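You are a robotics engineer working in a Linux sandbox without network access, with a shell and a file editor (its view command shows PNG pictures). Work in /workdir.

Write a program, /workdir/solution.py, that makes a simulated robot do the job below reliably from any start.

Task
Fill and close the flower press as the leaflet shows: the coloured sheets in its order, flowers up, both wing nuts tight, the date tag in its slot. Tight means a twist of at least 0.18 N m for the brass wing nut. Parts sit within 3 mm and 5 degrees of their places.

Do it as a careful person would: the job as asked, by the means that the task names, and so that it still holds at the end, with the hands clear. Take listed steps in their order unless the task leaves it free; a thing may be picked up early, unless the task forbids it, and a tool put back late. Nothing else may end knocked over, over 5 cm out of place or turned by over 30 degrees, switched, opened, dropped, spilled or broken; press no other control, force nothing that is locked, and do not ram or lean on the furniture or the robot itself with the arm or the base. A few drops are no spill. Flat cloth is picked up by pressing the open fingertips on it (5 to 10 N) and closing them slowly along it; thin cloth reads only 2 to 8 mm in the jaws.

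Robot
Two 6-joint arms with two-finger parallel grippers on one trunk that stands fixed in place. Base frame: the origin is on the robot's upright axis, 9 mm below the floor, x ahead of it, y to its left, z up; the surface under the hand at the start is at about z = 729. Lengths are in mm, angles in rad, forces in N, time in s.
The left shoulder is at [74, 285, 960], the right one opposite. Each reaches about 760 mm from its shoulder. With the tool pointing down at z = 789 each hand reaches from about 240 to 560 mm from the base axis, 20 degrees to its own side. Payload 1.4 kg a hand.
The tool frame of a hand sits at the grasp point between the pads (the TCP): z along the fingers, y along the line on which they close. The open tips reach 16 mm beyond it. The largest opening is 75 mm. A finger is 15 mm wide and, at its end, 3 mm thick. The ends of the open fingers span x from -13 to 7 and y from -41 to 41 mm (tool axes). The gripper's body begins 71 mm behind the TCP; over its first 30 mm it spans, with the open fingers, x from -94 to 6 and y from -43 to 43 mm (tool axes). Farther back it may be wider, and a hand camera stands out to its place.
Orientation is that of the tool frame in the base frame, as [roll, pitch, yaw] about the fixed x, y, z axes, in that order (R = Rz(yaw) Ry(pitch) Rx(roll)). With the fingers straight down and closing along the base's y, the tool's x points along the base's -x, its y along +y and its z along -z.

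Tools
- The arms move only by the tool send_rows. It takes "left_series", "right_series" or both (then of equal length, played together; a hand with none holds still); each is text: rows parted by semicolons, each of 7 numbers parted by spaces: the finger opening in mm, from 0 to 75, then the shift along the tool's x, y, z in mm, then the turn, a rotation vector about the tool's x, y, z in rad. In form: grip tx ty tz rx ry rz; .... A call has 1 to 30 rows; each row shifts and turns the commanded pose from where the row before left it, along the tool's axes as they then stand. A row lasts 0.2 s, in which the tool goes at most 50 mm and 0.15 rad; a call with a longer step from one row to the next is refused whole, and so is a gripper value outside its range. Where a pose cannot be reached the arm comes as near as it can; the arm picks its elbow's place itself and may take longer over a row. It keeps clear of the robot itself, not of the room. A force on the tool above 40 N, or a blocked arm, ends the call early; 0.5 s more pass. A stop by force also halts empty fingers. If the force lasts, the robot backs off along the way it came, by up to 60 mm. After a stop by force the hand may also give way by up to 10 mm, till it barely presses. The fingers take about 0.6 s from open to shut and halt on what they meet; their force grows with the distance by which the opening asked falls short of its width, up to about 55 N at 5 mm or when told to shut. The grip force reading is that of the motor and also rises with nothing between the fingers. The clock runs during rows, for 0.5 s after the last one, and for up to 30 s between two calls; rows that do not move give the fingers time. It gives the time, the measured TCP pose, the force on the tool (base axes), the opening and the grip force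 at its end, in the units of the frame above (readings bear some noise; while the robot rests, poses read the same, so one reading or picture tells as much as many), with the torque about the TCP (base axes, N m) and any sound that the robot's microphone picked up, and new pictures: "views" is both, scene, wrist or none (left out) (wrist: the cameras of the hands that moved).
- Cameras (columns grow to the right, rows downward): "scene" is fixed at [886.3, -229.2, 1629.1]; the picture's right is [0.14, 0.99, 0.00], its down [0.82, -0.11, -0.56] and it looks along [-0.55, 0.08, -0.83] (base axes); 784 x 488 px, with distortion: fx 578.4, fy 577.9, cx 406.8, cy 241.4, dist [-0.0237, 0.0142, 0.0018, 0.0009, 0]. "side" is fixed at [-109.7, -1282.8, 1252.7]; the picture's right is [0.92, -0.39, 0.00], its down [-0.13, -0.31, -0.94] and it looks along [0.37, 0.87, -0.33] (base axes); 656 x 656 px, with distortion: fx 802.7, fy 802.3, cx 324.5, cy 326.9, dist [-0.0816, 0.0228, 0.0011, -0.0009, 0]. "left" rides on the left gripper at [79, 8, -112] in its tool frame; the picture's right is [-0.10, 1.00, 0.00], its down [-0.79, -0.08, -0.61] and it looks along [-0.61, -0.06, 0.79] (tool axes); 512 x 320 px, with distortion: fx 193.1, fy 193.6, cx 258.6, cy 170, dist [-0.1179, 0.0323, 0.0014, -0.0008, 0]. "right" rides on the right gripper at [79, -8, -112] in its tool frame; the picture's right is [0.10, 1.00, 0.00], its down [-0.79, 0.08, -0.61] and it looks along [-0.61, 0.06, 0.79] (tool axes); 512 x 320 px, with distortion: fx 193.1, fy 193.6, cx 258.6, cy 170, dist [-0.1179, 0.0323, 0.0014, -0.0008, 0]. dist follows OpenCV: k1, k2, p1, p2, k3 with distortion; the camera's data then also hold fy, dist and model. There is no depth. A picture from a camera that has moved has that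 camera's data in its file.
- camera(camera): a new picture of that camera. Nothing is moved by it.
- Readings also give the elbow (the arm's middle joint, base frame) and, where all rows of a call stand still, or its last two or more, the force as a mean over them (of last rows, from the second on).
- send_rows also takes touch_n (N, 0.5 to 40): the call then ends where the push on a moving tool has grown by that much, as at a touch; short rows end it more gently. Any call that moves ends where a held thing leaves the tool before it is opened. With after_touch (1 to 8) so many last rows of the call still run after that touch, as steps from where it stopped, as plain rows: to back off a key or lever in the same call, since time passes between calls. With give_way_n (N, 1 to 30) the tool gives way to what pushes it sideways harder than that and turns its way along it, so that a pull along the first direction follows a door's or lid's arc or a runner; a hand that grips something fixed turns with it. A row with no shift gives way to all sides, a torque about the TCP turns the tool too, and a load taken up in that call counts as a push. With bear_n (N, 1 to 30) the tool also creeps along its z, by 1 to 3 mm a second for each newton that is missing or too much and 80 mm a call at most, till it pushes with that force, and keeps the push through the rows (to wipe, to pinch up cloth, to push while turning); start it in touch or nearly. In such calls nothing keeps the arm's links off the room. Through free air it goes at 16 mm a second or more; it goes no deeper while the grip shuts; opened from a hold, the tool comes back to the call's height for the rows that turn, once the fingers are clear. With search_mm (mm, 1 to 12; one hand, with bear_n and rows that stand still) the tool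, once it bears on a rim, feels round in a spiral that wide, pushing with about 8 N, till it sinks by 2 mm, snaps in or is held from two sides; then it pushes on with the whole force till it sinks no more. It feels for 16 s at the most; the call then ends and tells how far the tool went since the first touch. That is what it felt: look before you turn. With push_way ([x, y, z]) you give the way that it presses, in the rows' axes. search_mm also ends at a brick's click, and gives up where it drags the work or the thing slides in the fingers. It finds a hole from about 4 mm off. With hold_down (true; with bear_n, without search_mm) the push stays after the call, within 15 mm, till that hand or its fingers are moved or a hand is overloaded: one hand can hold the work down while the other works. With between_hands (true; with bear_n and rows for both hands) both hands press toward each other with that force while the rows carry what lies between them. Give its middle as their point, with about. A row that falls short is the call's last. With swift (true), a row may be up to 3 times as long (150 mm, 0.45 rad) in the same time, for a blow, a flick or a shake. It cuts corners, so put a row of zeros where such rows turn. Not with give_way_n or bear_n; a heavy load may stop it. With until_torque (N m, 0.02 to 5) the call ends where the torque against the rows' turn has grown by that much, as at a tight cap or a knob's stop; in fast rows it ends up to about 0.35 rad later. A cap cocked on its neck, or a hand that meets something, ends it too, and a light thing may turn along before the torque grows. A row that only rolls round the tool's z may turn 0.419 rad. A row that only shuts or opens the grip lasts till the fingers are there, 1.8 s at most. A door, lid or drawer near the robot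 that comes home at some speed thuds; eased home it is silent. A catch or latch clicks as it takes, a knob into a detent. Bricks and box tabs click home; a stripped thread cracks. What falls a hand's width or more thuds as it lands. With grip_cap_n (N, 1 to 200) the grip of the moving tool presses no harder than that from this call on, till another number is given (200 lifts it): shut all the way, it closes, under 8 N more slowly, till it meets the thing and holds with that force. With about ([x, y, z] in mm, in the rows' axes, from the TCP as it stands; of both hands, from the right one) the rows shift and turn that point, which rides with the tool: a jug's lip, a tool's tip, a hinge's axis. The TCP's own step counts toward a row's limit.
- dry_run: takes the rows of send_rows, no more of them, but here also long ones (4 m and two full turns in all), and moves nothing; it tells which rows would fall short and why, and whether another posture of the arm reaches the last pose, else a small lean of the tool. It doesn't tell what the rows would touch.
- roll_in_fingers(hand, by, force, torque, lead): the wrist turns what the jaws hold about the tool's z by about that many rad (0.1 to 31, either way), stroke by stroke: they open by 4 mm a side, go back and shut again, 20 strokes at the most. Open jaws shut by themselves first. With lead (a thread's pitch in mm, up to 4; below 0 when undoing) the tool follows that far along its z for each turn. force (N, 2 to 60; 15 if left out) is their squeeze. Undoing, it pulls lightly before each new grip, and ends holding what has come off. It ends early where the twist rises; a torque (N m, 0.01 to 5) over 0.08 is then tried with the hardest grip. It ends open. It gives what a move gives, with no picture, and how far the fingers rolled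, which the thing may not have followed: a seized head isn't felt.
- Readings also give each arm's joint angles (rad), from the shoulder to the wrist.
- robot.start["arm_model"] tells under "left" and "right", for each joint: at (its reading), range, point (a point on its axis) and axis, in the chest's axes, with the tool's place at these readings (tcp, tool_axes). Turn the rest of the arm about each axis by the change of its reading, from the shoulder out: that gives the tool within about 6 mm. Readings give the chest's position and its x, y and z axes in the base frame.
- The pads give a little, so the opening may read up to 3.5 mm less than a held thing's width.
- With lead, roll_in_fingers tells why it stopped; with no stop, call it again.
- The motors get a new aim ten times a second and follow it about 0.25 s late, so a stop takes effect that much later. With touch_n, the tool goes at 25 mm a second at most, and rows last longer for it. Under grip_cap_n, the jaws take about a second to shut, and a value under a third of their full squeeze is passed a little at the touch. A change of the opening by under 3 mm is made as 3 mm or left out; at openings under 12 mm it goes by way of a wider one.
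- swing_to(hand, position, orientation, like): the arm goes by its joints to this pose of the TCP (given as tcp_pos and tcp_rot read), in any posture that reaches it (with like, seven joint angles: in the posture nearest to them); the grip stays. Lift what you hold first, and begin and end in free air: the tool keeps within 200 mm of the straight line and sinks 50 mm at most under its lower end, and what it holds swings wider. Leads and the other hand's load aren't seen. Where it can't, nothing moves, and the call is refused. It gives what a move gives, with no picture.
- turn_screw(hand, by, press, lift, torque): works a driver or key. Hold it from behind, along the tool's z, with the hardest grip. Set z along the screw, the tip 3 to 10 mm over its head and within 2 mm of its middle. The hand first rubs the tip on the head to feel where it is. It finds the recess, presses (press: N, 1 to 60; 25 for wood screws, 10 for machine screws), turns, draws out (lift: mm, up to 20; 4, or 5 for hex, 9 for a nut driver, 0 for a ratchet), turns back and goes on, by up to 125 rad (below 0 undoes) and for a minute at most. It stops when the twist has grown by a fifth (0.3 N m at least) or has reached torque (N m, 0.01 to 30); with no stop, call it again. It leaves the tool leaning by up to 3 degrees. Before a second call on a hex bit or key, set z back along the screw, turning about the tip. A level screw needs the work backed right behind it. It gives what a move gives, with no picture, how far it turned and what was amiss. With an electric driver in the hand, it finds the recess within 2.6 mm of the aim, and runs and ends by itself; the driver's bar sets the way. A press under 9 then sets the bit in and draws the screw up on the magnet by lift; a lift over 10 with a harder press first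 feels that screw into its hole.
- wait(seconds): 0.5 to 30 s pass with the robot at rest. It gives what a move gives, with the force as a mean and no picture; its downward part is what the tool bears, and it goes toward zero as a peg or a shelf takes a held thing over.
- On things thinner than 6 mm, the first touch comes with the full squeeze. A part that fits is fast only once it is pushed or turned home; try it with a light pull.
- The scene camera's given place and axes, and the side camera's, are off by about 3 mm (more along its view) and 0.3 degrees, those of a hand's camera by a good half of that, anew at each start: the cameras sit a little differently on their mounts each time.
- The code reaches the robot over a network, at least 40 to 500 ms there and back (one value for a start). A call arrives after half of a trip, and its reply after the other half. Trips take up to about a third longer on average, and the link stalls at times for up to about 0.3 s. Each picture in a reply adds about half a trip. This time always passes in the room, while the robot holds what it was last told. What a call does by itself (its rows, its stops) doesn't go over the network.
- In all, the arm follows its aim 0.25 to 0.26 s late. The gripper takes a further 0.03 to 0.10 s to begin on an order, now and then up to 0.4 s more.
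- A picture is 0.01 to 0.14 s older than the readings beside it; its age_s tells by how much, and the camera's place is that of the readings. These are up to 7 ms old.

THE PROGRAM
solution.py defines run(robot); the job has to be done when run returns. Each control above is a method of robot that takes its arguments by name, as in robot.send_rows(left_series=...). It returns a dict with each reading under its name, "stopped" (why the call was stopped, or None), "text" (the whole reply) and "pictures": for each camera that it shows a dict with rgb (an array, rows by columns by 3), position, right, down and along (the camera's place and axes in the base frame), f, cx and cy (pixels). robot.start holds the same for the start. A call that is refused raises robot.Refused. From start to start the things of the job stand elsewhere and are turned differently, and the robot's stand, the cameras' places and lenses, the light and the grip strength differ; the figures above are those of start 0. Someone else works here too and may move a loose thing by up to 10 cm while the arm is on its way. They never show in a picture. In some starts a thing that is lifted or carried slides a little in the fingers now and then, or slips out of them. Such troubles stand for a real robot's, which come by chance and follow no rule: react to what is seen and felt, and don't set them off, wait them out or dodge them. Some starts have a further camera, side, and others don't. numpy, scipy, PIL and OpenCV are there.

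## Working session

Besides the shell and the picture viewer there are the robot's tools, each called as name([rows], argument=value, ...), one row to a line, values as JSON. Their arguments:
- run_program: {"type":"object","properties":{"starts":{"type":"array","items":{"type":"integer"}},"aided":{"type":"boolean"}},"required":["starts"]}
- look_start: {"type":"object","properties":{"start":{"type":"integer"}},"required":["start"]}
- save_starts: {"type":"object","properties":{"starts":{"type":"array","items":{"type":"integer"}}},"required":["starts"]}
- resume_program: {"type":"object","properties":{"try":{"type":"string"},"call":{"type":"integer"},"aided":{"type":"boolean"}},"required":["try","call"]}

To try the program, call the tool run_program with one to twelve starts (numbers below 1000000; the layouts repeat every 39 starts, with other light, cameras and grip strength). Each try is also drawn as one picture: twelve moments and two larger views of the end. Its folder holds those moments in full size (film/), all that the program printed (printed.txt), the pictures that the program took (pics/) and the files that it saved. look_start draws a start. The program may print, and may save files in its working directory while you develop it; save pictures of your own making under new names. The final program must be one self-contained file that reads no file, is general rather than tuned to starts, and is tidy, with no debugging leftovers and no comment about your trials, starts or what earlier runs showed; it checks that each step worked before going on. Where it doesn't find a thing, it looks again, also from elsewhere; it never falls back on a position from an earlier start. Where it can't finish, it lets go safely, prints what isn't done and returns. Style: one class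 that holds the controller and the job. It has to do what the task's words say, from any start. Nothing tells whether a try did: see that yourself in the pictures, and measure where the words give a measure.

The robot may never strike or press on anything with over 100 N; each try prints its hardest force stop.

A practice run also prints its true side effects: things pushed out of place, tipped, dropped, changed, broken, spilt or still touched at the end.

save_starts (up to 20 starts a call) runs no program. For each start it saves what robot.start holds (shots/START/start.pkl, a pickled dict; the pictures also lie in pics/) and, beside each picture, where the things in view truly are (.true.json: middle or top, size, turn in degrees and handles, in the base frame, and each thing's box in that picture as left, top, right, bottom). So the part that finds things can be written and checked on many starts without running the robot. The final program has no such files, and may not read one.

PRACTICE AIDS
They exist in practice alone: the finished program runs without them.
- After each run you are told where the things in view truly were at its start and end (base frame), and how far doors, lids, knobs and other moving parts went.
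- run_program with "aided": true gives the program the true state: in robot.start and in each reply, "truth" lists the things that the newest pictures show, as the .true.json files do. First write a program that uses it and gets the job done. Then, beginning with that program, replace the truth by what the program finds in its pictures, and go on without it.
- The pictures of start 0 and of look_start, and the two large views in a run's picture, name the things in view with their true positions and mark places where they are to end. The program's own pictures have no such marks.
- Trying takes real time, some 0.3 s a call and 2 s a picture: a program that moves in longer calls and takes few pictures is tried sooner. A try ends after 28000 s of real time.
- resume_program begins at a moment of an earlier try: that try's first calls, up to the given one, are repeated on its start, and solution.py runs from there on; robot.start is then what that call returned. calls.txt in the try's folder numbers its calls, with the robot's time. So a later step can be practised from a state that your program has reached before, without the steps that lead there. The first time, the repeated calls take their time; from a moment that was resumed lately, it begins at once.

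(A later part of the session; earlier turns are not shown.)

```bash
cd /workdir; grep "=====\|approach\|^#\|recognise\|seated" runs/050_start5067/dbg.txt | cut -c1-150 | awk '/green/{f=1} f' | head -50; cat runs/050*/dbg.txt | grep '^# Try' | cut -c1-130 | sort | uniq -c
```

```text
268 t488 ===== green sheet
268 t488 approach right green sheet [-33.0 -244.2 21.0 -90.0 0.0 -0.0] 66.0 
#   STOP 286 stopped in row 6 (right hand): the held thing left the tool; the commanded pose is now the measured one
# Trying again: the right arm didn't finish a move (stopped in row 6 (right hand): the held thing left the tool; the commanded pose is now the measure
287 t519 ===== green sheet
295 t539 recognise False green sheet [0.6 -0.5 82.6 -0.5 -0.3 -0.1] tilt 1
298 t546 recognise False green sheet [0.6 -0.5 82.6 -0.5 -0.3 -0.1] tilt 1
304 t559 recognise False green sheet [0.6 -0.5 82.6 -0.5 -0.3 -0.1] tilt 1
307 t568 recognise True green sheet [5.8 3.7 62.4 1.8 86.4 -2.5] tilt 86
# Trying again: no hand can take the green sheet as it lies.
307 t568 ===== green sheet
313 t582 recognise False green sheet [5.8 3.7 62.4 1.8 86.4 -2.5] tilt 86
316 t589 recognise False green sheet [5.8 3.7 62.4 1.8 86.4 -2.5] tilt 86
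349 t662 recognise False green sheet [5.8 3.7 62.4 1.8 86.4 -2.5] tilt 86
352 t669 recognise False green sheet [5.8 3.7 62.4 1.8 86.4 -2.5] tilt 86
386 t754 recognise False green sheet [5.8 3.7 62.4 1.8 86.4 -2.5] tilt 86
389 t761 recognise True green sheet [11.8 -6.1 55.3 0.0 79.6 -5.1] tilt 80
# Trying again: no hand can take the green sheet as it lies.
389 t761 ===== green sheet
395 t780 recognise False green sheet [11.8 -6.1 55.3 0.0 79.6 -5.1] tilt 80
398 t788 recognise False green sheet [11.8 -6.1 55.3 0.0 79.6 -5.1] tilt 80
404 t803 recognise False green sheet [11.8 -6.1 55.3 0.0 79.6 -5.1] tilt 80
407 t810 recognise False green sheet [11.8 -6.1 55.3 0.0 79.6 -5.1] tilt 80
426 t851 recognise False green sheet [11.8 -6.1 55.3 0.0 79.6 -5.1] tilt 80
429 t858 recognise True green sheet [5.8 3.9 61.9 1.9 84.2 -2.4] tilt 84
# Trying again: no hand can take the green sheet as it lies.
429 t858 ===== green sheet
435 t873 recognise False green sheet [5.8 3.9 61.9 1.9 84.2 -2.4] tilt 84
438 t880 recognise False green sheet [5.8 3.9 61.9 1.9 84.2 -2.4] tilt 84
444 t896 recognise False green sheet [5.8 3.9 61.9 1.9 84.2 -2.4] tilt 84
447 t902 recognise False green sheet [5.8 3.9 61.9 1.9 84.2 -2.4] tilt 84
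453 t917 recognise False green sheet [5.8 3.9 61.9 1.9 84.2 -2.4] tilt 84
456 t923 recognise True green sheet [6.1 19.5 62.6 1.9 87.0 -3.6] tilt 87
# Trying again: no hand can take the green sheet as it lies.
456 t923 ===== green sheet
462 t939 recognise False green sheet [6.1 19.5 62.6 1.9 87.0 -3.6] tilt 87
465 t946 recognise True green sheet [6.6 3.8 61.2 2.0 85.8 -2.1] tilt 86
# Trying again: no hand can take the green sheet as it lies.
465 t946 ===== green sheet
471 t961 recognise False green sheet [6.6 3.8 61.2 2.0 85.8 -2.1] tilt 86
474 t968 recognise False green sheet [6.6 3.8 61.2 2.0 85.8 -2.1] tilt 86
480 t981 recognise False green sheet [6.6 3.8 61.2 2.0 85.8 -2.1] tilt 86
483 t991 recognise True green sheet [5.8 3.7 62.5 2.0 84.6 -2.3] tilt 85
# Trying again: no hand can take the green sheet as it lies.
483 t991 ===== green sheet
489 t1005 recognise False green sheet [5.8 3.7 62.5 2.0 84.6 -2.3] tilt 85
492 t1012 recognise True green sheet [5.8 3.8 62.4 1.9 84.1 -2.3] tilt 84
# Trying again: no hand can take the green sheet as it lies.
492 t1012 ===== green sheet
523 t1085 recognise False green sheet [5.8 3.8 62.4 1.9 84.1 -2.3] tilt 84
      7 # Trying again: no hand can take the green sheet as it lies.
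      1 # Trying again: the left hand doesn't settle over the spacer.
      1 # Trying again: the right arm didn't finish a move (stopped in row 10 (right hand): the held thing left the tool; the commanded po
      2 # Trying again: the right arm didn't finish a move (stopped in row 5 (right hand): the held thing left the tool; the commanded pos
      1 # Trying again: the right arm didn't finish a move (stopped in row 6 (right hand): the held thing left the tool; the commanded pos
      1 # Trying again: the tag doesn't go in.
```

View /workdir/runs/050_start5067/film.png

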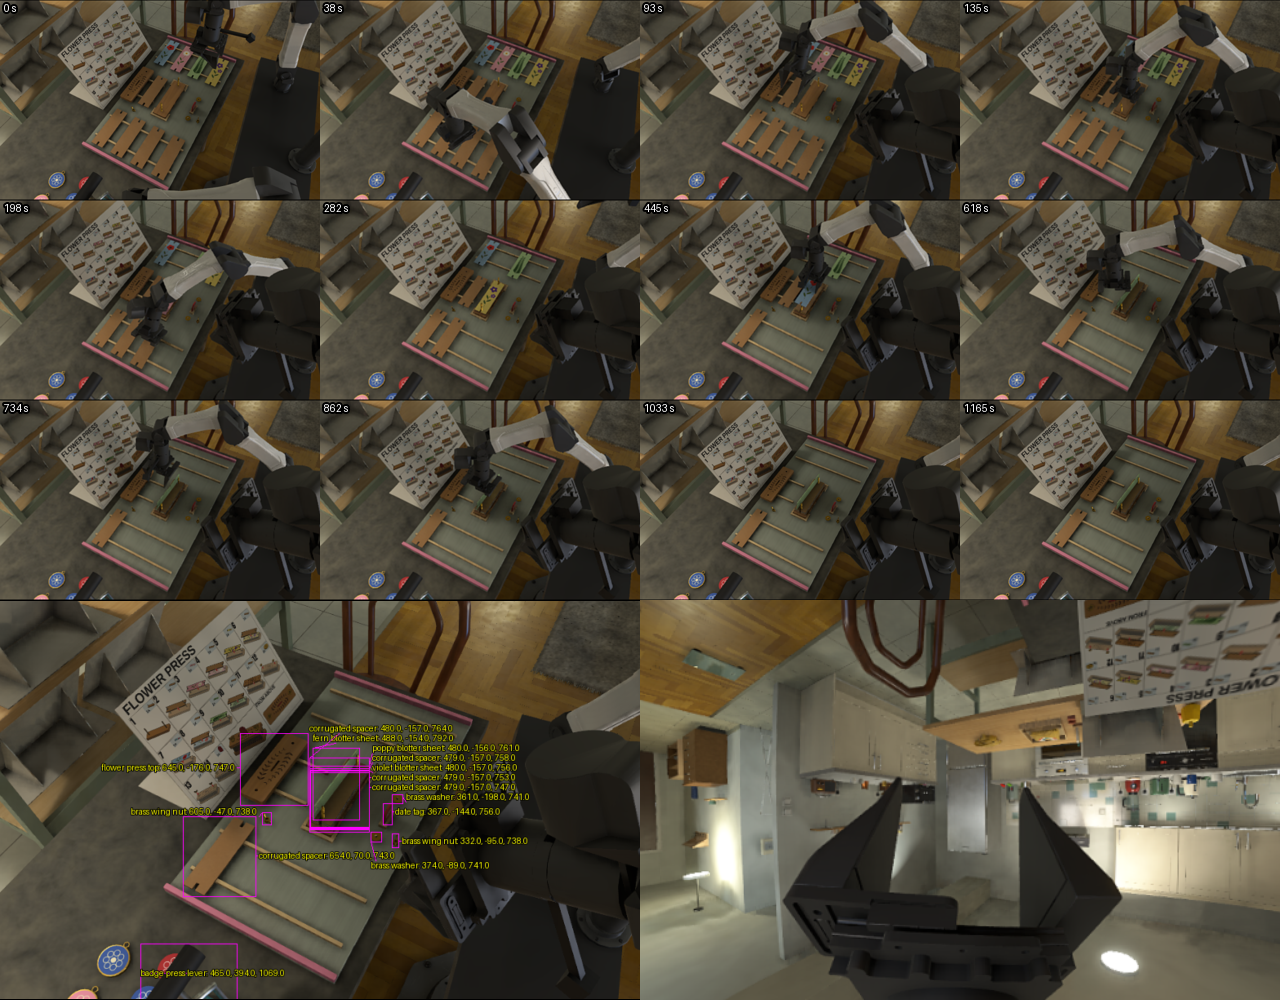

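```bash
cd /workdir && ls && wc -l src/*.py && ls runs | tail -20 && cat dev/build.sh
```

```text
__pycache__
dev
pics
runs
shots
solution.py
src
start0
v
   132 src/a_geom.py
   229 src/b_vision.py
   296 src/c_kit.py
   313 src/d_ctrl.py
   304 src/e_look.py
   243 src/f_plan.py
   367 src/g_job.py
     4 src/z_run.py
  1888 total
045_start5039
046_start5039
047_start5039
048_start0
049_start5049
049_start5050
049_start5060
049_start5061
049_start5062
049_start5063
049_start5064
049_start5078
050_start5061
050_start5065
050_start5066
050_start5067
050_start5068
050_start5069
050_start5100
050_start5102
#!/bin/bash
cd /workdir
if [ "$1" = final ]; then cat src/[a-z]_*.py > solution.py; else cat src/[a-z]_*.py dev/rec.py "$@" | sed 's/^        view.sure = fit/        view.fit = fit; view.sure = fit/; s/^            part.pose = fit.motion @ part.pose/&; part.fit = fit/' > solution.py; fi
python3 -m py_compile solution.py && wc -l solution.py
```

```bash
cd /workdir && cat src/f_plan.py
```

```text
    # ------------------------------------------------------------ planning

    @staticmethod
    def holds(part, rough):
        """Where a part can be held: cost, point, closing line, width, depths of the fingertips under
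        the point, and the depth at which they are flush with the part's underside."""
        x_axis, y_axis, z_axis = part.pose[:3, :3].T
        half = part.high[2] / 2
        if part.kind in PLATES:
            holds = [(abs(y) / 30, (0, y, half), x_axis, 2 * part.high[0], (half + 5, half + 3, half), half)
                     for y in (0, 30, -30, 69, -69)]
        elif part.kind == "washer":
            holds = [(0, (0, 0, half), x_axis * np.cos(a) + y_axis * np.sin(a), 22, (4.5, half), half)
                     for a in rad(np.arange(0, 180, 30))] + [(6, (0, 0, half), z_axis, 3, (2,), None)] * rough
        elif part.kind == "tag":
            holds = [(0, (0, 0, 40), x_axis, 4, (10,), None), (3, (0, 0, 34), y_axis, 34, (8, 2), 2)]
        else:
            flush = carry(part.pose, WING_TIPS)[2] - corners_of(part)[:, 2].min()
            holds = [(0, WING_TIPS, y_axis, 30.3, (7.5, 5, 3.5) if flush > 7 else (flush,), flush)]
            holds += [(1, (0, 0, 4.5), x_axis, 11.5, (3.5, 2, 0.5), None),
                      (2, (0, 0, 4.5), z_axis, 9, (4.5, 3, 1.5), None),
                      (5, (0, 12, 11), x_axis, 2, (2.5, 1), None),
                      (5, (0, -12, 11), x_axis, 2, (2.5, 1), None)] * rough
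        return [(cost, carry(part.pose, point), *rest) for cost, point, *rest in holds]

    @staticmethod
    def attitudes(axis, slack):
        """Attitudes of the hand whose closing line is along an axis, or off it by multiples of the
        slack: (cost, yaw, pitch, lean), and the yaw and the lean that match the axis."""
        yaw, slope = np.arctan2(-axis[0], axis[1]), -np.arcsin(np.clip(axis[2], -1, 1))
        leans = [(4 * abs(k), slope + k * rad(0.75 * slack or 4.5)) for k in range(-2, 3) if abs(slope) < 0.7]
        leans += [(0.5, 0.0)] if 0.1 < abs(slope) < max(0.4, rad(2.2 * slack)) else []
        pitches = (0, 12, -12, 24, -24, 34, -33, 44)
        for pitch, (cost, lean), k in product(pitches, leans, range(-2, 3) if slack else (0,)):
            cost += (pitch / 20) ** 2 + 4 * lean ** 2 + 1.5 * k ** 2
            yield (cost, yaw + k * rad(slack), rad(pitch), lean), yaw, slope

    def grasps(self, part, most, rough):
        """Ways to take a part up to a cost, the handiest first, and shuffled the more the oftener it
        went wrong. Rough ones serve to lay it elsewhere: the fingers may turn it as they shut."""
        found = []
        for (cost, point, axis, width, unders, flush), side in product(self.holds(part, rough), (1, -1)):
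            for (extra, *turn), yaw, slope in self.attitudes(side * axis, rough * (15 if width < 20 else 5)):
                settled = (yaw, turn[1], slope) if width < 20 else turn  # The fingers straighten what is thin.
                if rough:
                    tilt = self.resting(part, inv(hand_down(point, *settled)) @ part.pose)[1]
                    extra += 8 * tilt if tilt < RIGHTS_ITSELF and (unders[0] != flush or turn[1] < 0) else TWO_STEPS
                for k, play, aside in product(range(len(unders)), (14, 8), (0, 2.5, -2.5) if rough else (0,)):
                    found.append((cost + extra + 1.5 * k + (14 - play) / 2 + abs(aside),
                                  point, tuple(turn), settled, unders[k], aside, width, play, unders[k] == flush))
        found = [(cost + self.random.uniform(0, part.mishaps), *rest) for cost, *rest in found if cost <= most]
        for cost, point, turn, settled, under, aside, width, play, flush in sorted(found, key=lambda grasp: grasp[0]):
            tool, held = (grip_pose(point, *angles, under) @ pose((aside, 0, 0)) for angles in (turn, settled))
            yield SimpleNamespace(
                part=part, grasp=inv(part.pose) @ tool, hold=inv(held) @ part.pose, turn=turn, rough=rough,
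                cost=cost, width=width, opening=min(width + play, 75), flush=flush, press=2 * (flush and under < 4.5))

    def can_work(self, arm, tool, opening):
        return (self.margin(arm, tool, opening) > 0.06 and self.margin(arm, raised(tool, 22), opening) > 0.04
                and self.way_out(arm, tool, opening) is not None)

    def picks(self, part, most=np.inf, rough=False):
        """The grasps up to a cost that a hand has room and reach for, as the part lies."""
        arms = sorted(self.arms, key=lambda arm: norm(self.shoulder(arm) - part.pose[:3, 3]))
        done = set()
        for plan in self.grasps(part, most, rough):
            tool = part.pose @ plan.grasp
            for arm in arms:
                if (arm.name, plan.turn) in done:
                    continue
                if self.margin(arm, tool, plan.opening) > 0.06:
                    lowest = raised(tool, 2 * plan.flush)
                    if not all(self.clear(lowest, gape, part) for gape in (plan.opening, plan.width)):
                        break
                    if self.can_work(arm, tool, plan.opening):
                        yield SimpleNamespace(arm=arm, **vars(plan))
                if rough:
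                    done.add((arm.name, plan.turn))

    def plan_fitting(self, part, seat, mouth, most=np.inf):
        """A pick with which the same hand can bring the part down over its seat from the height
        of the mouth, or None."""
        if part.kind == "nut" and tilt_of(part.pose) > 0.1:
            return None
        if part.kind in ("washer", "nut"):
            turns = [flat(0, 0, 0, yaw) for yaw in rad(np.arange(0, 360, 30))]
        else:
            either_way = part.kind == "spacer" or tilt_of(part.pose) > 1
            turns = [flat(0, 0, 0, yaw) for yaw in ((0, np.pi) if either_way else (0,))]
        if part.kind in ("sheet", "spacer") and most == np.inf:
            turns += [pose(turn=(0, lean, 0)) for lean in (-0.08, 0.08)]
        found = []
        for plan in self.picks(part, most):
            if any(other.cost <= plan.cost for other in found):
                break
            tools = [at_height(seat, mouth) @ turn @ inv(plan.hold) for turn in turns]
            ease = lambda tool: (min(self.margin(plan.arm, tool, plan.opening), 0.3) - 5 * tilt_of(tool @ plan.hold)
                                 - 0.05 * norm(gap(tool, part.pose @ plan.grasp)[3:]))
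            for tool in sorted(tools, key=ease, reverse=True):
                if self.can_work(plan.arm, tool, plan.opening) and self.clear(raised(tool, -11), plan.opening, part):
                    plan.over = tool @ plan.hold
                    plan.cost += 25 * max(0.14 - self.margin(plan.arm, tool, plan.opening), 0)
                    found.append(plan)
                    break
        return min(found, key=lambda plan: plan.cost, default=None)

    def free_spots(self, arm, part):
        """Bare places on the tray, or on the rails for a plate; those in easy reach first."""
        if part.kind in PLATES:
            spots, around = product(range(-123, 148, 30), (RACK_Y, -RACK_Y), (RAIL_TOP,)), ((-40, -95, 3), (40, 95, 3))
        else:
            spots = product(range(-130, 131, 50), np.outer((RACK_Y, 150, 115), (1, -1)).flat, (0,))
            around = (-28, -28, 7), (28, 28, 12)
        is_bare = lambda spot: self.room(spot + box_points(*around, 4), part).min() > 2
        effort = lambda spot: abs(norm((spot - self.shoulder(arm))[:2]) - 340) - 0.2 * arm.side * spot[1]
        return sorted(filter(is_bare, np.array(list(spots), float)), key=effort)[:3]

    @staticmethod
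    def resting(part, hold):
        """The hand's pitch at which a part so held is the most upright and level (the tag: the
        flattest), and by how much it is off then."""
        pitches = rad(np.arange(-34, 47, 2))
        ups = -np.c_[np.sin(pitches), 0 * pitches, np.cos(pitches)] @ hold[:3, :3]
        tilts = np.arccos(np.clip(abs(ups[:, 0]) if part.kind == "tag" else ups[:, 2], -1, 1))
        best = np.argmin(tilts + 0.5 * abs(ups[:, 1]) + 0.1 * abs(pitches))
        return pitches[best], tilts[best]

    def plan_relay(self, part, seat, mouth, most=np.inf):
        """A pick and a pose in easy reach, if possible one from which the part can then be fitted or
        stood up; or None."""
        next_best = None
        for plan in islice(self.picks(part, most, rough=True), 8):
            pitch, tilt = self.resting(part, plan.hold)
            turns = [hand_down((0, 0, 0), rad(yaw), pitch) @ plan.hold for yaw in (0, 30, -30, 60, -60, 90, -90)]
            if part.kind in PLATES:
                turns = [nudge(turns[0], (0, 0, 0, 0, 0, yaw - yaw_of(turns[0]))) for yaw in (0, np.pi)]
            for spot, turn in product(self.free_spots(plan.arm, part), turns):
                frame = pose(spot, turn[:3, :3]) @ pose(-(part.low + part.high) / 2)
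                plan.over = raised(frame, spot[2] + 1.5 - corners_of(part, frame)[:, 2].min())
                tool = plan.over @ inv(plan.hold)
                if self.can_work(plan.arm, tool, plan.opening) and self.clear(tool, plan.opening, part):
                    if self.leads_on(part, raised(plan.over, -1.5), tilt, seat, mouth):
                        return plan
                    next_best = next_best or SimpleNamespace(**vars(plan))
        return next_best

    def leads_on(self, part, frame, tilt, seat, mouth):
        """Whether the tag laid at this pose can then be fitted, or a nut that topples there be stood up."""
        if part.kind == "tag" and tilt < 0.2:
            with supposing(part, frame):
                return self.plan_fitting(part, seat, mouth) is not None
        if part.kind == "nut" and tilt > RIGHTS_ITSELF:
            frame = nudge(frame, np.r_[0, 0, 0, unit(np.cross((0, 0, 1), frame[:3, 2])) * (TOPPLED - tilt)])
            frame = raised(frame, -corners_of(part, frame)[:, 2].min())
            for yaw in (-0.12, 0.12):
                with supposing(part, nudge(frame, (0, 0, 0, 0, 0, yaw))):
                    if not self.plan_relay(part, seat, mouth, TWO_STEPS * 0.6):
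                        return False
        return True

    def drag_length(self, part, way, seat, mouth):
        """How far a plate is to slide along its rails to be easy to take, or else can slide."""
        ahead = box_points((0, part.low[1], 1), (10 + part.high[2] / 2, part.high[1], 1), 4) * (way, 1, 1)
        length = 0
        while length < 220:
            frame = nudge(part.pose, (way * (length + 4), 0))
            level = flat(*frame[:3, 3], wrap(yaw_of(frame), np.pi))
            blocked = self.room(carry(level, ahead + (way * part.high[0], 0, 0)), part).min() < 0.5
            if blocked or not self.borne(part, frame, 8 * way):
                break
            length += 4
            with supposing(part, nudge(frame, (-12 * way, 0))):
                if length % 20 == 0 and self.plan_fitting(part, seat, mouth, 2):
                    break
        return length

    def borne(self, part, frame, x):
        """Whether a plate at this pose has a support on both sides, so far ahead of its middle."""
        line = carry(nudge(frame, (x, 0)), box_points((0, part.low[1], 0), (0, part.high[1], 0), 4))
        return all(half.min() < 1 for half in np.array_split(self.room(line, part), 2))

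    def plan_slide(self, part, way, length):
        """How the shut fingers can slide a part along a level way, or None. They hook behind a plate's
        edge or else rest on the part's face, which takes it along only a short way."""
        face = middle_of(part) + (0, 0, min(SIZES[part.kind]) / 2)
        sideways = [(tilt, side * roll) for roll, tilt, side in product((90, 82), (15, 30, 40, 46, 52), (1, -1))]
        slants = [(True, *slant) for slant in sideways if part.kind in PLATES and abs(way[0]) > 0.99]
        slants += [(False, *slant) for slant in [(30, 0), (-24, 0), (-34, 0), (0, 90)] + sideways]
        for (hooked, tilt, roll), arm in product(slants, self.arms):
            if hooked:
                behind = part.high[0] / max(abs(part.pose[0, 0]), 0.3) + 3 + 4 * np.tan(rad(tilt + 11))
                point, yaw, slide, slack = face - way * behind - (0, 0, 4), 0, length, 2
            else:
                yaw = np.arctan2(*(face - self.shoulder(arm))[1::-1])
                point, slide, slack = face + way * 15 * (part.kind in PLATES), min(length, 24), 6
            tool = hand_down(point, yaw, rad(tilt)) @ pose(turn=(0, 0, rad(roll)))
            points = carry(tool, hand_points(0)[0])
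            tool = nudge(tool, point - points[points[:, 2] < points[:, 2].min() + 0.1].mean(0))
            step = way * (slide + slack)
            if all(self.can_work(arm, end, 0) and self.clear(raised(end, 2 * (not hooked)), 0, part)
                   for end in (tool, nudge(tool, step))):
                return SimpleNamespace(arm=arm, part=part, grasp=inv(part.pose) @ tool, opening=0,
                                       press=3 * (not hooked), step=step, over=nudge(part.pose, way * slide))
        return None

    def plan_drag(self, part, seat, mouth):
        """A slide that brings a plate into easy reach, or None."""
        way = 1 if carry(self.tray, part.pose[:3, 3])[0] < BEAM[1, 0] + 120 else -1
        most = self.drag_length(part, way, seat, mouth)
        slides = (self.plan_slide(part, np.array([way, 0, 0]), length) for length in (most, most / 2) if length >= 8)
        return next(filter(None, slides), None)

    def plan_freeing(self, part):
        """A slide toward the nearest place where a hand has room and reach for a part, or None."""
        for length, angle in product((12, 24, 48, 96), rad([180, 0, 90, 270, 135, 225, 45, 315])):
            way = np.array([np.cos(angle), np.sin(angle), 0])
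            frames = [nudge(part.pose, way * k) for k in range(6, length + 1, 6)]
            if all(self.room(carry(raised(frame, 1.5), part.skin), part).min() > 0 for frame in frames):
                with supposing(part, frames[-1]):
                    free = next(self.picks(part), None)
                plan = free and self.plan_slide(part, way, length)
                if plan:
                    return plan
        return None

    def plan_stroke(self, nut):
        """An arm, its grasp on the nut's wing tips, and the nut's yaw before and after a stroke. Pitched
        by 12 degrees, the wrist stays over the stud; where that is too far out, the hand leans and
        makes shorter strokes."""
        found = []
        for arm, pitch, lean, twin in product(self.arms, (12, 24, 34, 44), (0, 6, -6, 12, -12, 18, -18), (-1, 0, 1)):
            grasp = grip_pose(WING_TIPS, 0, rad(pitch), rad(lean), 7.5 - abs(lean) / 6)
            yaws = wrap(yaw_of(nut.pose), np.pi) + twin * np.pi - rad(np.arange(0, 181, 10))
            reaches = lambda tool: min(self.margin(arm, raised(tool, z), WINGS_OPEN) for z in (0, 20)) > 0.04
            tools = list(takewhile(reaches, (flat(*nut.pose[:3, 3], yaw) @ grasp for yaw in yaws)))
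            if len(tools) > 2:
                merit = np.log(len(tools) - 1) - (pitch - 12) / 60 - (lean / 16) ** 2 - abs(lean) / 40 - arm.parked / 2
                found.append((merit, tools, arm, grasp, yaws[0], yaws[len(tools) - 1]))
        for _, tools, arm, *stroke in sorted(found, key=lambda plan: -plan[0]):
            if all(self.clear(tool, WINGS_OPEN, nut) and self.way_out(arm, tool, WINGS_OPEN) for tool in tools):
                return arm, *stroke
        raise RuntimeError("no hand can turn the nut")
```

```bash
cd /workdir && cat src/g_job.py src/z_run.py
```

```text
    # ------------------------------------------------------------ handling

    def approach(self, plan):
        """Brings the fingers down to the planned grasp, following the part as the camera shows it."""
        arm, part, planned = plan.arm, plan.part, plan.part.pose
        view = self.travel(arm, raised(part.pose @ plan.grasp, 28), plan.opening)
        for attempt in range(6):
            hidden = len(self.edges_of(view, part)) < 20
            steady = np.multiply(SLIDING, 0.03 if part.kind == "tag" else 0.2)
            there = hidden or self.follow(part, view, steady, SLIDING)
            if not there or norm(gap(part.pose, planned)[:3]) > 6:
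                part.state = "lost"
                raise RuntimeError(f"the {part.name} isn't where it was")
            step = gap(part.pose @ plan.grasp, view.tool)
            if attempt and norm(step[:2]) < 0.8 + 0.3 * attempt:
                return self.shift(arm, (0, 0, step[2] - plan.press), 40)
            view = self.land(arm, raised(part.pose @ plan.grasp, min(part.high[2] + 9, 18)))
        raise RuntimeError(f"the {arm.name} hand doesn't settle over the {part.name}")

    def take(self, plan):
        arm, part = plan.arm, plan.part
        self.approach(plan)
        self.set_grip(arm, 0, GRIP_FORCE[part.kind])
        arm.held, arm.hold, arm.width, lay = part, plan.hold, min(plan.width, arm.opening + 2), part.pose
        arm.origin, part.state = (lay @ plan.grasp, corners_of(part)[:, 2].min()), "held"
        if arm.opening < 0.7 or (abs(arm.opening - plan.width) > min(4, 0.7 * plan.width) and not plan.rough):
            self.release(arm, plan.opening)
            raise RuntimeError(f"the fingers didn't close on the {part.name} as they should")
        if not plan.rough:
            slid = gap(inv(self.look(arm).tool) @ lay, arm.hold)
            arm.hold = nudge(arm.hold, slid * (1, 0, 1, 0, 1, 0))
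            self.shift(arm, (0, 0, 20), 50)
            self.watch(arm, self.look(arm))

    def release(self, arm, opening):
        self.part_with(arm)
        self.set_grip(arm, opening)
        self.shift(arm, (0, 0, 20), 60)

    def set_down(self, arm, frame):
        """Lowers the held part to a pose and lets go of it."""
        goal = frame @ inv(arm.hold)
        self.travel(arm, raised(goal, 25))
        view = self.land(arm, raised(goal, 12))
        self.shift(arm, (0, 0, gap(goal, view.tool)[2]), 30)
        self.release(arm, min(arm.opening + 10, 75))

    @staticmethod
    def lined_up(arm, tool, frame):
        """The tool pose near this one at which the held part has a pose; a slight tilt is let be."""
        step = gap(frame, tool @ arm.hold)
        step[3:5] *= norm(step[3:5]) > 0.025
        return nudge(tool @ arm.hold, step) @ inv(arm.hold)

    def press_shift(self, view):
        """How the closed press sits in its cradle, where it has a little play."""
        for part in self.parts:
            if part.kind == "top" and part.state == "placed":
                self.refit(part, [view], np.multiply(SLIDING, 0.1))
                return flat(*part.pose[:2, 3], 0, wrap(yaw_of(part.pose), np.pi))
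        return np.eye(4)

    def sink(self, arm, over, depth):
        """Lowers the held part to a depth under a pose. Returns whether it went most of the way; a
        washer or a nut has to do so freely, as it may tip over the stud's end instead."""
        free = arm.force[2] + 4
        for _ in range(2):
            self.shift(arm, (0, 0, -depth - ends_off(arm.held, over)[:, 2].max()), 7)
            self.watch(arm, self.look(arm))
            if arm.held.colour == "brass" and arm.force[2] > max(free, 4):
                return False
            sunk = ends_off(arm.held, over)[:, 2].max() < -0.6 * depth
            if sunk or arm.force[2] > 7:
                break
        return sunk

    def insert(self, plan, seat):
        """Lines the held part up over the studs or the slot, lowers it there and lets go."""
        arm, part, planned = plan.arm, plan.part, plan.over @ inv(plan.hold)
        depth = 6.5 if part.kind == "nut" else 8.5  # A nut stays clear of the thread while it may be drawn back.
        tool, unseen_slides = self.lined_up(arm, planned, plan.over), [4, -8]
        view = self.travel(arm, raised(tool, 14))
        self.watch(arm, view)
        over = self.press_shift(view) @ plan.over
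        for attempt in range(14):
            tool = self.lined_up(arm, tool, over)
            askew = norm(gap(tool, planned)[3:]) > (0.15 if part.kind == "nut" else 0.35)
            in_reach = self.margin(arm, raised(tool, 4), arm.opening) >= 0
            if askew or not in_reach or not self.clear(raised(tool, -depth), arm.opening):
                break
            view = self.land(arm, raised(tool, 4.5))
            self.watch(arm, view)
            over = self.press_shift(view) @ plan.over
            if abs(ends_off(part, over)[:, :2]).max() < LEEWAY[part.kind] + 0.05 * attempt:
                if self.sink(arm, over, depth):
                    return self.lower(plan, seat)
                if part.kind == "tag" and arm.force[2] > 7:
                    # Seen edge on, the tag doesn't show how far it has slid down; the touch does.
                    arm.hold = inv(self.where(arm)) @ at_height(part.pose, min(part.pose[2, 3], over[2, 3]))
                self.shift(arm, (0, 0, 20), 40)
                if part.colour == "brass":
                    if not unseen_slides:
                        break
                    arm.hold = nudge(arm.hold, unseen_slides.pop(0) * unit(gap(arm.hold, arm.mount)[:3] * (1, 0, 1)))
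                self.watch(arm, self.look(arm))
        raise RuntimeError(f"the {part.name} doesn't go in")

    def lower(self, plan, seat):
        """Leads the part on toward its seat as far as the fingers have room, and lets go."""
        arm, tool = plan.arm, self.where(plan.arm)
        drops = np.arange(gap(seat, plan.part.pose)[2], 0, 1.0)
        drop = next((z for z in drops if self.margin(arm, raised(tool, z), plan.opening) > 0
                     and all(self.clear(raised(tool, z - 1), gape) for gape in (arm.opening, plan.opening))), 0)
        arm.origin = None
        self.shift(arm, (0, 0, drop), 40)
        self.release(arm, plan.opening)

    def drag(self, plan):
        """Slides a part most of the way, and then by what the camera shows to be left."""
        arm, part, way = plan.arm, plan.part, unit(plan.step)
        self.approach(plan)
        end, part.state = nudge(part.pose @ plan.grasp, plan.step), "lost"
        self.shift(arm, plan.step - 6 * way, 40)
        part.pose = plan.over
        self.shift(arm, way * np.clip(gap(end, self.look(arm).tool)[:3] @ way, 0, 15))
        self.shift(arm, (0, 0, 25), 60)

    def place(self, part, seat, views=()):
        """Counts a part as placed if it lies on its seat, and returns whether it does."""
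        step = gap(part.pose, seat)
        askew = abs(wrap(yaw_of(part.pose), np.pi)) * (part.kind not in ("washer", "nut"))
        if norm(step[:2]) > 3 or abs(step[2]) > 3.5 or max(tilt_of(part.pose), askew) > rad(4):
            return False
        part.pose, part.state = flat(*seat[:3, 3], yaw_of(part.pose)), "placed"
        self.refit(part, views, np.multiply(SLIDING, 0.1))
        return True

    def is_seated(self, views, part, seat):
        """Whether these views show the part on its seat."""
        before = part.pose, part.state
        part.pose, part.state = flat(*seat[:3, 3], yaw_of(part.pose)), "held"
        plate = part.kind in PLATES
        spread = (1, 1, 2, 0.03, 0.03, 0.03) if plate else (0.6, 0.6, 2, 0.02, 0.02, 0.1)
        if not plate or PLATE_COLOURS[colour_on(views[0], part.pose, part.high[2]).argmax()] == part.colour:
            if self.refit(part, views, spread) and self.place(part, seat, views):
                return True
        part.pose, part.state = before
        return False

    def recover(self, part, trouble):
        part.mishaps += 1
        if part.mishaps > 8:
            raise LookupError(trouble)
        print(f"Trying again: {trouble}.")
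        self.let_go()

    def let_go(self):
        """Puts back what a hand still holds, unless it is already on the press."""
        for arm in self.arms:
            if arm.held and arm.origin is not None and arm.opening > 0.5 * arm.width:
                tool, level = arm.origin
                sunk = level - corners_of(arm.held, tool @ arm.hold)[:, 2].min()
                with suppress(RuntimeError):
                    self.set_down(arm, raised(tool @ arm.hold, max(sunk, 0) + 0.5))
            if arm.held:
                points = np.vstack([corners_of(arm.held, arm.hold), hand_points(round(arm.opening))[0]])
                room = self.room(carry(self.where(arm), points), most=150).min()
                with suppress(RuntimeError):
                    self.shift(arm, (0, 0, min(0, 3 - room)), touch_n=4)
            if arm.held:
                with suppress(RuntimeError):
                    self.release(arm, min(arm.opening + 10, 75))

    # ------------------------------------------------------------ tightening

    def find_wings(self, nut, view):
        """Sees how a nut on its stud is turned; in doubt, it is as expected."""
        found = []
        for turn in rad(np.arange(0, 180, 20)):
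            edges = self.in_view(view, outline(view, nut.pose @ flat(0, 0, 0, turn), nut.pieces, nut.colour), nut)
            fit = fit_edges([(view, edges)], middle_of(nut), (0.5, 0.5, 0.7, 1e-3, 1e-3, 0.15), (5, 3.5, 2.5, 2))
            found.append((fit.found * (0.75 if turn else 1), turn + fit.step[5]))
        nut.pose = nut.pose @ flat(0, 0, 0, max(found)[1])

    def stroke(self, nut, lowest):
        """Takes a nut by its wings and turns it by up to half a turn. Returns the arm if it has got tight."""
        arm, grasp, first, last = self.plan_stroke(nut)
        nut.pose = flat(*nut.pose[:3, 3], first)
        self.travel(arm, raised(nut.pose @ grasp, 18), WINGS_OPEN)
        for most in (12, 8, 5):
            view = self.land(arm, nut.pose @ grasp)
            miss = norm(gap(nut.pose @ grasp, view.tool)[:3])
            if miss < 2:
                break
            if miss > most:
                raise RuntimeError("the fingers don't get down beside the nut")
        self.find_wings(nut, view)
        if abs(wrap(yaw_of(nut.pose) - first, np.pi)) > 0.3:
            return None
        self.set_grip(arm, 0)
        place, hold = nut.pose[:3, 3] - (0, 0, 1), inv(self.where(arm)) @ nut.pose
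        aim = lambda yaw: self.aim_for(arm, flat(*place, yaw) @ grasp)
        try:
            if abs(arm.opening - WINGS_HELD) > 3:
                nut.state = "lost"
                raise RuntimeError("the fingers didn't close on the nut's wings")
            yaws = np.linspace(first, last, int((first - last) / 0.13) + 2)
            stopped = "torque" in (self.send(arm, [aim(yaw) for yaw in yaws[1:]], until_torque=0.15) or "")
            yaw = first - wrap(first - yaw_of(self.where(arm) @ inv(grasp)) - 1) - 1
            sunk = min(THREAD_PITCH * (first - yaw) / (2 * np.pi), nut.pose[2, 3] - lowest)
            while stopped and arm.torque[2] < TIGHT_READING and yaw > last:
                yaw -= 0.06
                self.go(arm, [aim(yaw)] * 3)
            nut.pose = flat(*nut.pose[:3, 3] - (0, 0, sunk), yaw_of(self.where(arm) @ hold))
            return arm if stopped and arm.torque[2] >= TIGHT_READING else None
        finally:
            self.set_grip(arm, WINGS_OPEN)

    def tighten(self, nut):
        """Screws a nut down stroke by stroke till it bears the twist; its turns or a picture have to
        show that it then sits on its washer."""
        stud, lowest = flat(0, np.sign(nut.pose[1, 3]) * STUD_Y, THREAD_START), self.stack_top + SIZES["washer"][2]
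        for _ in range(70):
            self.install(nut, stud)
            try:
                arm = self.stroke(nut, lowest)
                if arm:
                    self.shift(arm, (0, 0, 20), 60)
                    seat = at_height(nut.pose, lowest)
                    if nut.pose[2, 3] < lowest + 1 or self.is_seated([self.look(arm)], nut, seat):
                        return
                    raise RuntimeError("the nut binds above its washer")
            except MISHAPS as trouble:
                self.recover(nut, trouble)
        raise LookupError("the nut doesn't get tight")

    # ------------------------------------------------------------ the job

    def look_round(self, arm):
        """Views of a hand's half of the tray, from which it learns its true place and its camera's."""
        views = []
        for _ in range(3):
            for x, y, z, yaw, grip in ((-60, 230, 190, 0, 75), (-30, 245, 125, 70, 40), (-70, 80, 125, 0, 10)):
                best = hand_down((x, y * arm.side, z), rad(yaw) * arm.side)
                tools = [nudge(best, k * (self.shoulder(arm) - best[:3, 3])[:2]) for k in (0, 0.1, 0.2, 0.3, -0.2)]
                with suppress(RuntimeError):
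                    views.append(self.travel(arm, max(tools, key=lambda tool: self.can_work(arm, tool, 75)), grip))
            if len(views) > 2 and views[-1].sure and self.calibrate(arm, views):
                return [view for view in views if view.sure]
        raise LookupError(f"the {arm.name} camera doesn't show the tray and the fingers")

    def survey(self):
        """Finds the tray, the true places of the hands and their cameras, and all parts."""
        pictures = self.robot.start["pictures"]
        for _ in range(3):
            tray, merit = max((find_tray(pictures[name], TABLE_HEIGHT) for name in self.fixed_cameras),
                              key=lambda found: found[1])
            if merit:
                break
            for arm in self.arms:
                self.park(arm)
            pictures = {name: self.robot.camera(camera=name)["pictures"][name] for name in self.fixed_cameras}
        else:
            raise LookupError("the tray is nowhere to be seen")
        self.tray = tray
        self.parts = [new_part("base", "wood", np.eye(4), "placed"), new_part("tag", "red", flat(PEG_X, 0, 0))]
        self.parts += [new_part("washer", "brass", flat(PEG_X, y, 9)) for y in (55, -55)]
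        overviews = [view_of(pictures[name]) for name in self.fixed_cameras]
        for view in overviews:
            view.pose = inv(tray) @ view.pose
            balance(view)
        self.parts += name_plates(overviews)
        views = [view for arm in self.arms[::-1] for view in self.look_round(arm)]
        self.parts[4:] = name_plates(views)
        for part in self.parts[1:]:
            if not self.refit(part, views, np.multiply(SLIDING, 0.003)):
                part.state = "lost"
        self.parts += [new_part("nut", "brass", np.eye(4), "lost") for _ in range(2)]
        for part in self.parts:
            if part.state == "lost":
                with suppress(LookupError):  # It may be under a plate, and is looked for again in its turn.
                    self.find(part, views)

    def advance(self, part, seat, mouth):
        """Takes a part one step nearer to its seat: into reach, upright, or onto the seat."""
        if part.state == "lost":
            self.find(part)
            off = gap(part.pose, seat)
            if part.kind == "nut" and norm(off[:2]) < 8 and off[2] < 3.5 and tilt_of(part.pose) < 0.7:
                # So near the stud it can only be on the thread, and to lift it would lift the press.
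                part.pose = seat = flat(*seat[:3, 3] + (0, 0, np.clip(off[2], -6, 0)), yaw_of(part.pose))
            if self.place(part, seat):
                return
        plate = part.kind in PLATES
        plan = self.plan_fitting(part, seat, mouth, 3.9 if plate else 2 if part.kind == "nut" else np.inf)
        if part.kind == "nut" and not part.relaid and (part.mishaps or abs(part.pose[2, 3]) > 1):
            plan = None
        if not plan and plate:
            detour = self.plan_drag(part, seat, mouth)
            if detour:
                return self.drag(detour)
            plan = self.plan_fitting(part, seat, mouth)
        if not plan and not (part.relaid and tilt_of(part.pose) < 0.1):
            detour = self.plan_relay(part, seat, mouth)
            if detour:
                self.take(detour)
                part.relaid = True
                return self.set_down(detour.arm, detour.over)
        plan = plan or self.plan_fitting(part, seat, mouth)
        if not plan:
            detour = self.plan_freeing(part)
            if detour:
                return self.drag(detour)
            part.state, part.relaid = "lost", False
            raise RuntimeError(f"no hand can take the {part.name} as it lies")
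        self.take(plan)
        self.insert(plan, seat)
        # One view doesn't show a washer caught on its stud, or the tag leaning; the tag is found anew.
        sides = self.close_views(carry(seat, part.high * (0, 0, 1)), (60, 100), 2)
        if part.kind == "washer":
            self.is_seated(list(sides), part, seat)
        elif part.kind != "tag":
            any(self.is_seated([view], part, seat) for view in chain([self.look(plan.arm)], sides))

    def install(self, part, seat, mouth=STUD_TOP):
        for _ in range(20):
            if part.state == "placed":
                return
            try:
                self.advance(part, seat, mouth)
            except MISHAPS as trouble:
                self.recover(part, trouble)
        raise LookupError(f"the {part.name} can't be put in its place")

    def do_step(self, name, y):
        """Does one of the leaflet's steps; a washer or a nut goes on the stud at y."""
        free = [part for part in self.parts if part.name == name and part.state != "placed"]
        part = min(free, key=lambda p: p.pose[0, 3] if p.kind in PLATES else -p.pose[1, 3] * y)
        if part.kind in PLATES:
            self.install(part, flat(0, 0, self.stack_top))
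            self.stack_top += part.high[2]
        elif part.kind == "washer":
            self.install(part, flat(0, y, self.stack_top))
        elif part.kind == "nut":
            # The second nut presses the stack further, so the first one is tried again after it.
            earlier = [nut for nut in self.parts if nut.kind == "nut" and nut.state == "placed"]
            self.install(part, flat(0, y, THREAD_START))
            for nut in [part] + earlier:
                self.tighten(nut)
        else:
            self.install(part, flat(0, 0, self.stack_top - SLOT_DEPTH), self.stack_top)

    def run(self):
        troubles = *MISHAPS, LookupError, self.robot.Refused
        try:
            self.survey()
            while self.todo:
                self.do_step(self.todo[0], STUD_Y * (1 if len(self.todo) % 2 else -1))
                self.todo.pop(0)
        except troubles as trouble:
            print(f"Stopped: {trouble}. Not done: {', '.join(self.todo)}.")
        with suppress(*troubles):
            self.let_go()
        for arm in self.arms:
            with suppress(*troubles):
                self.park(arm)


def run(robot):
    FlowerPress(robot).run()
```

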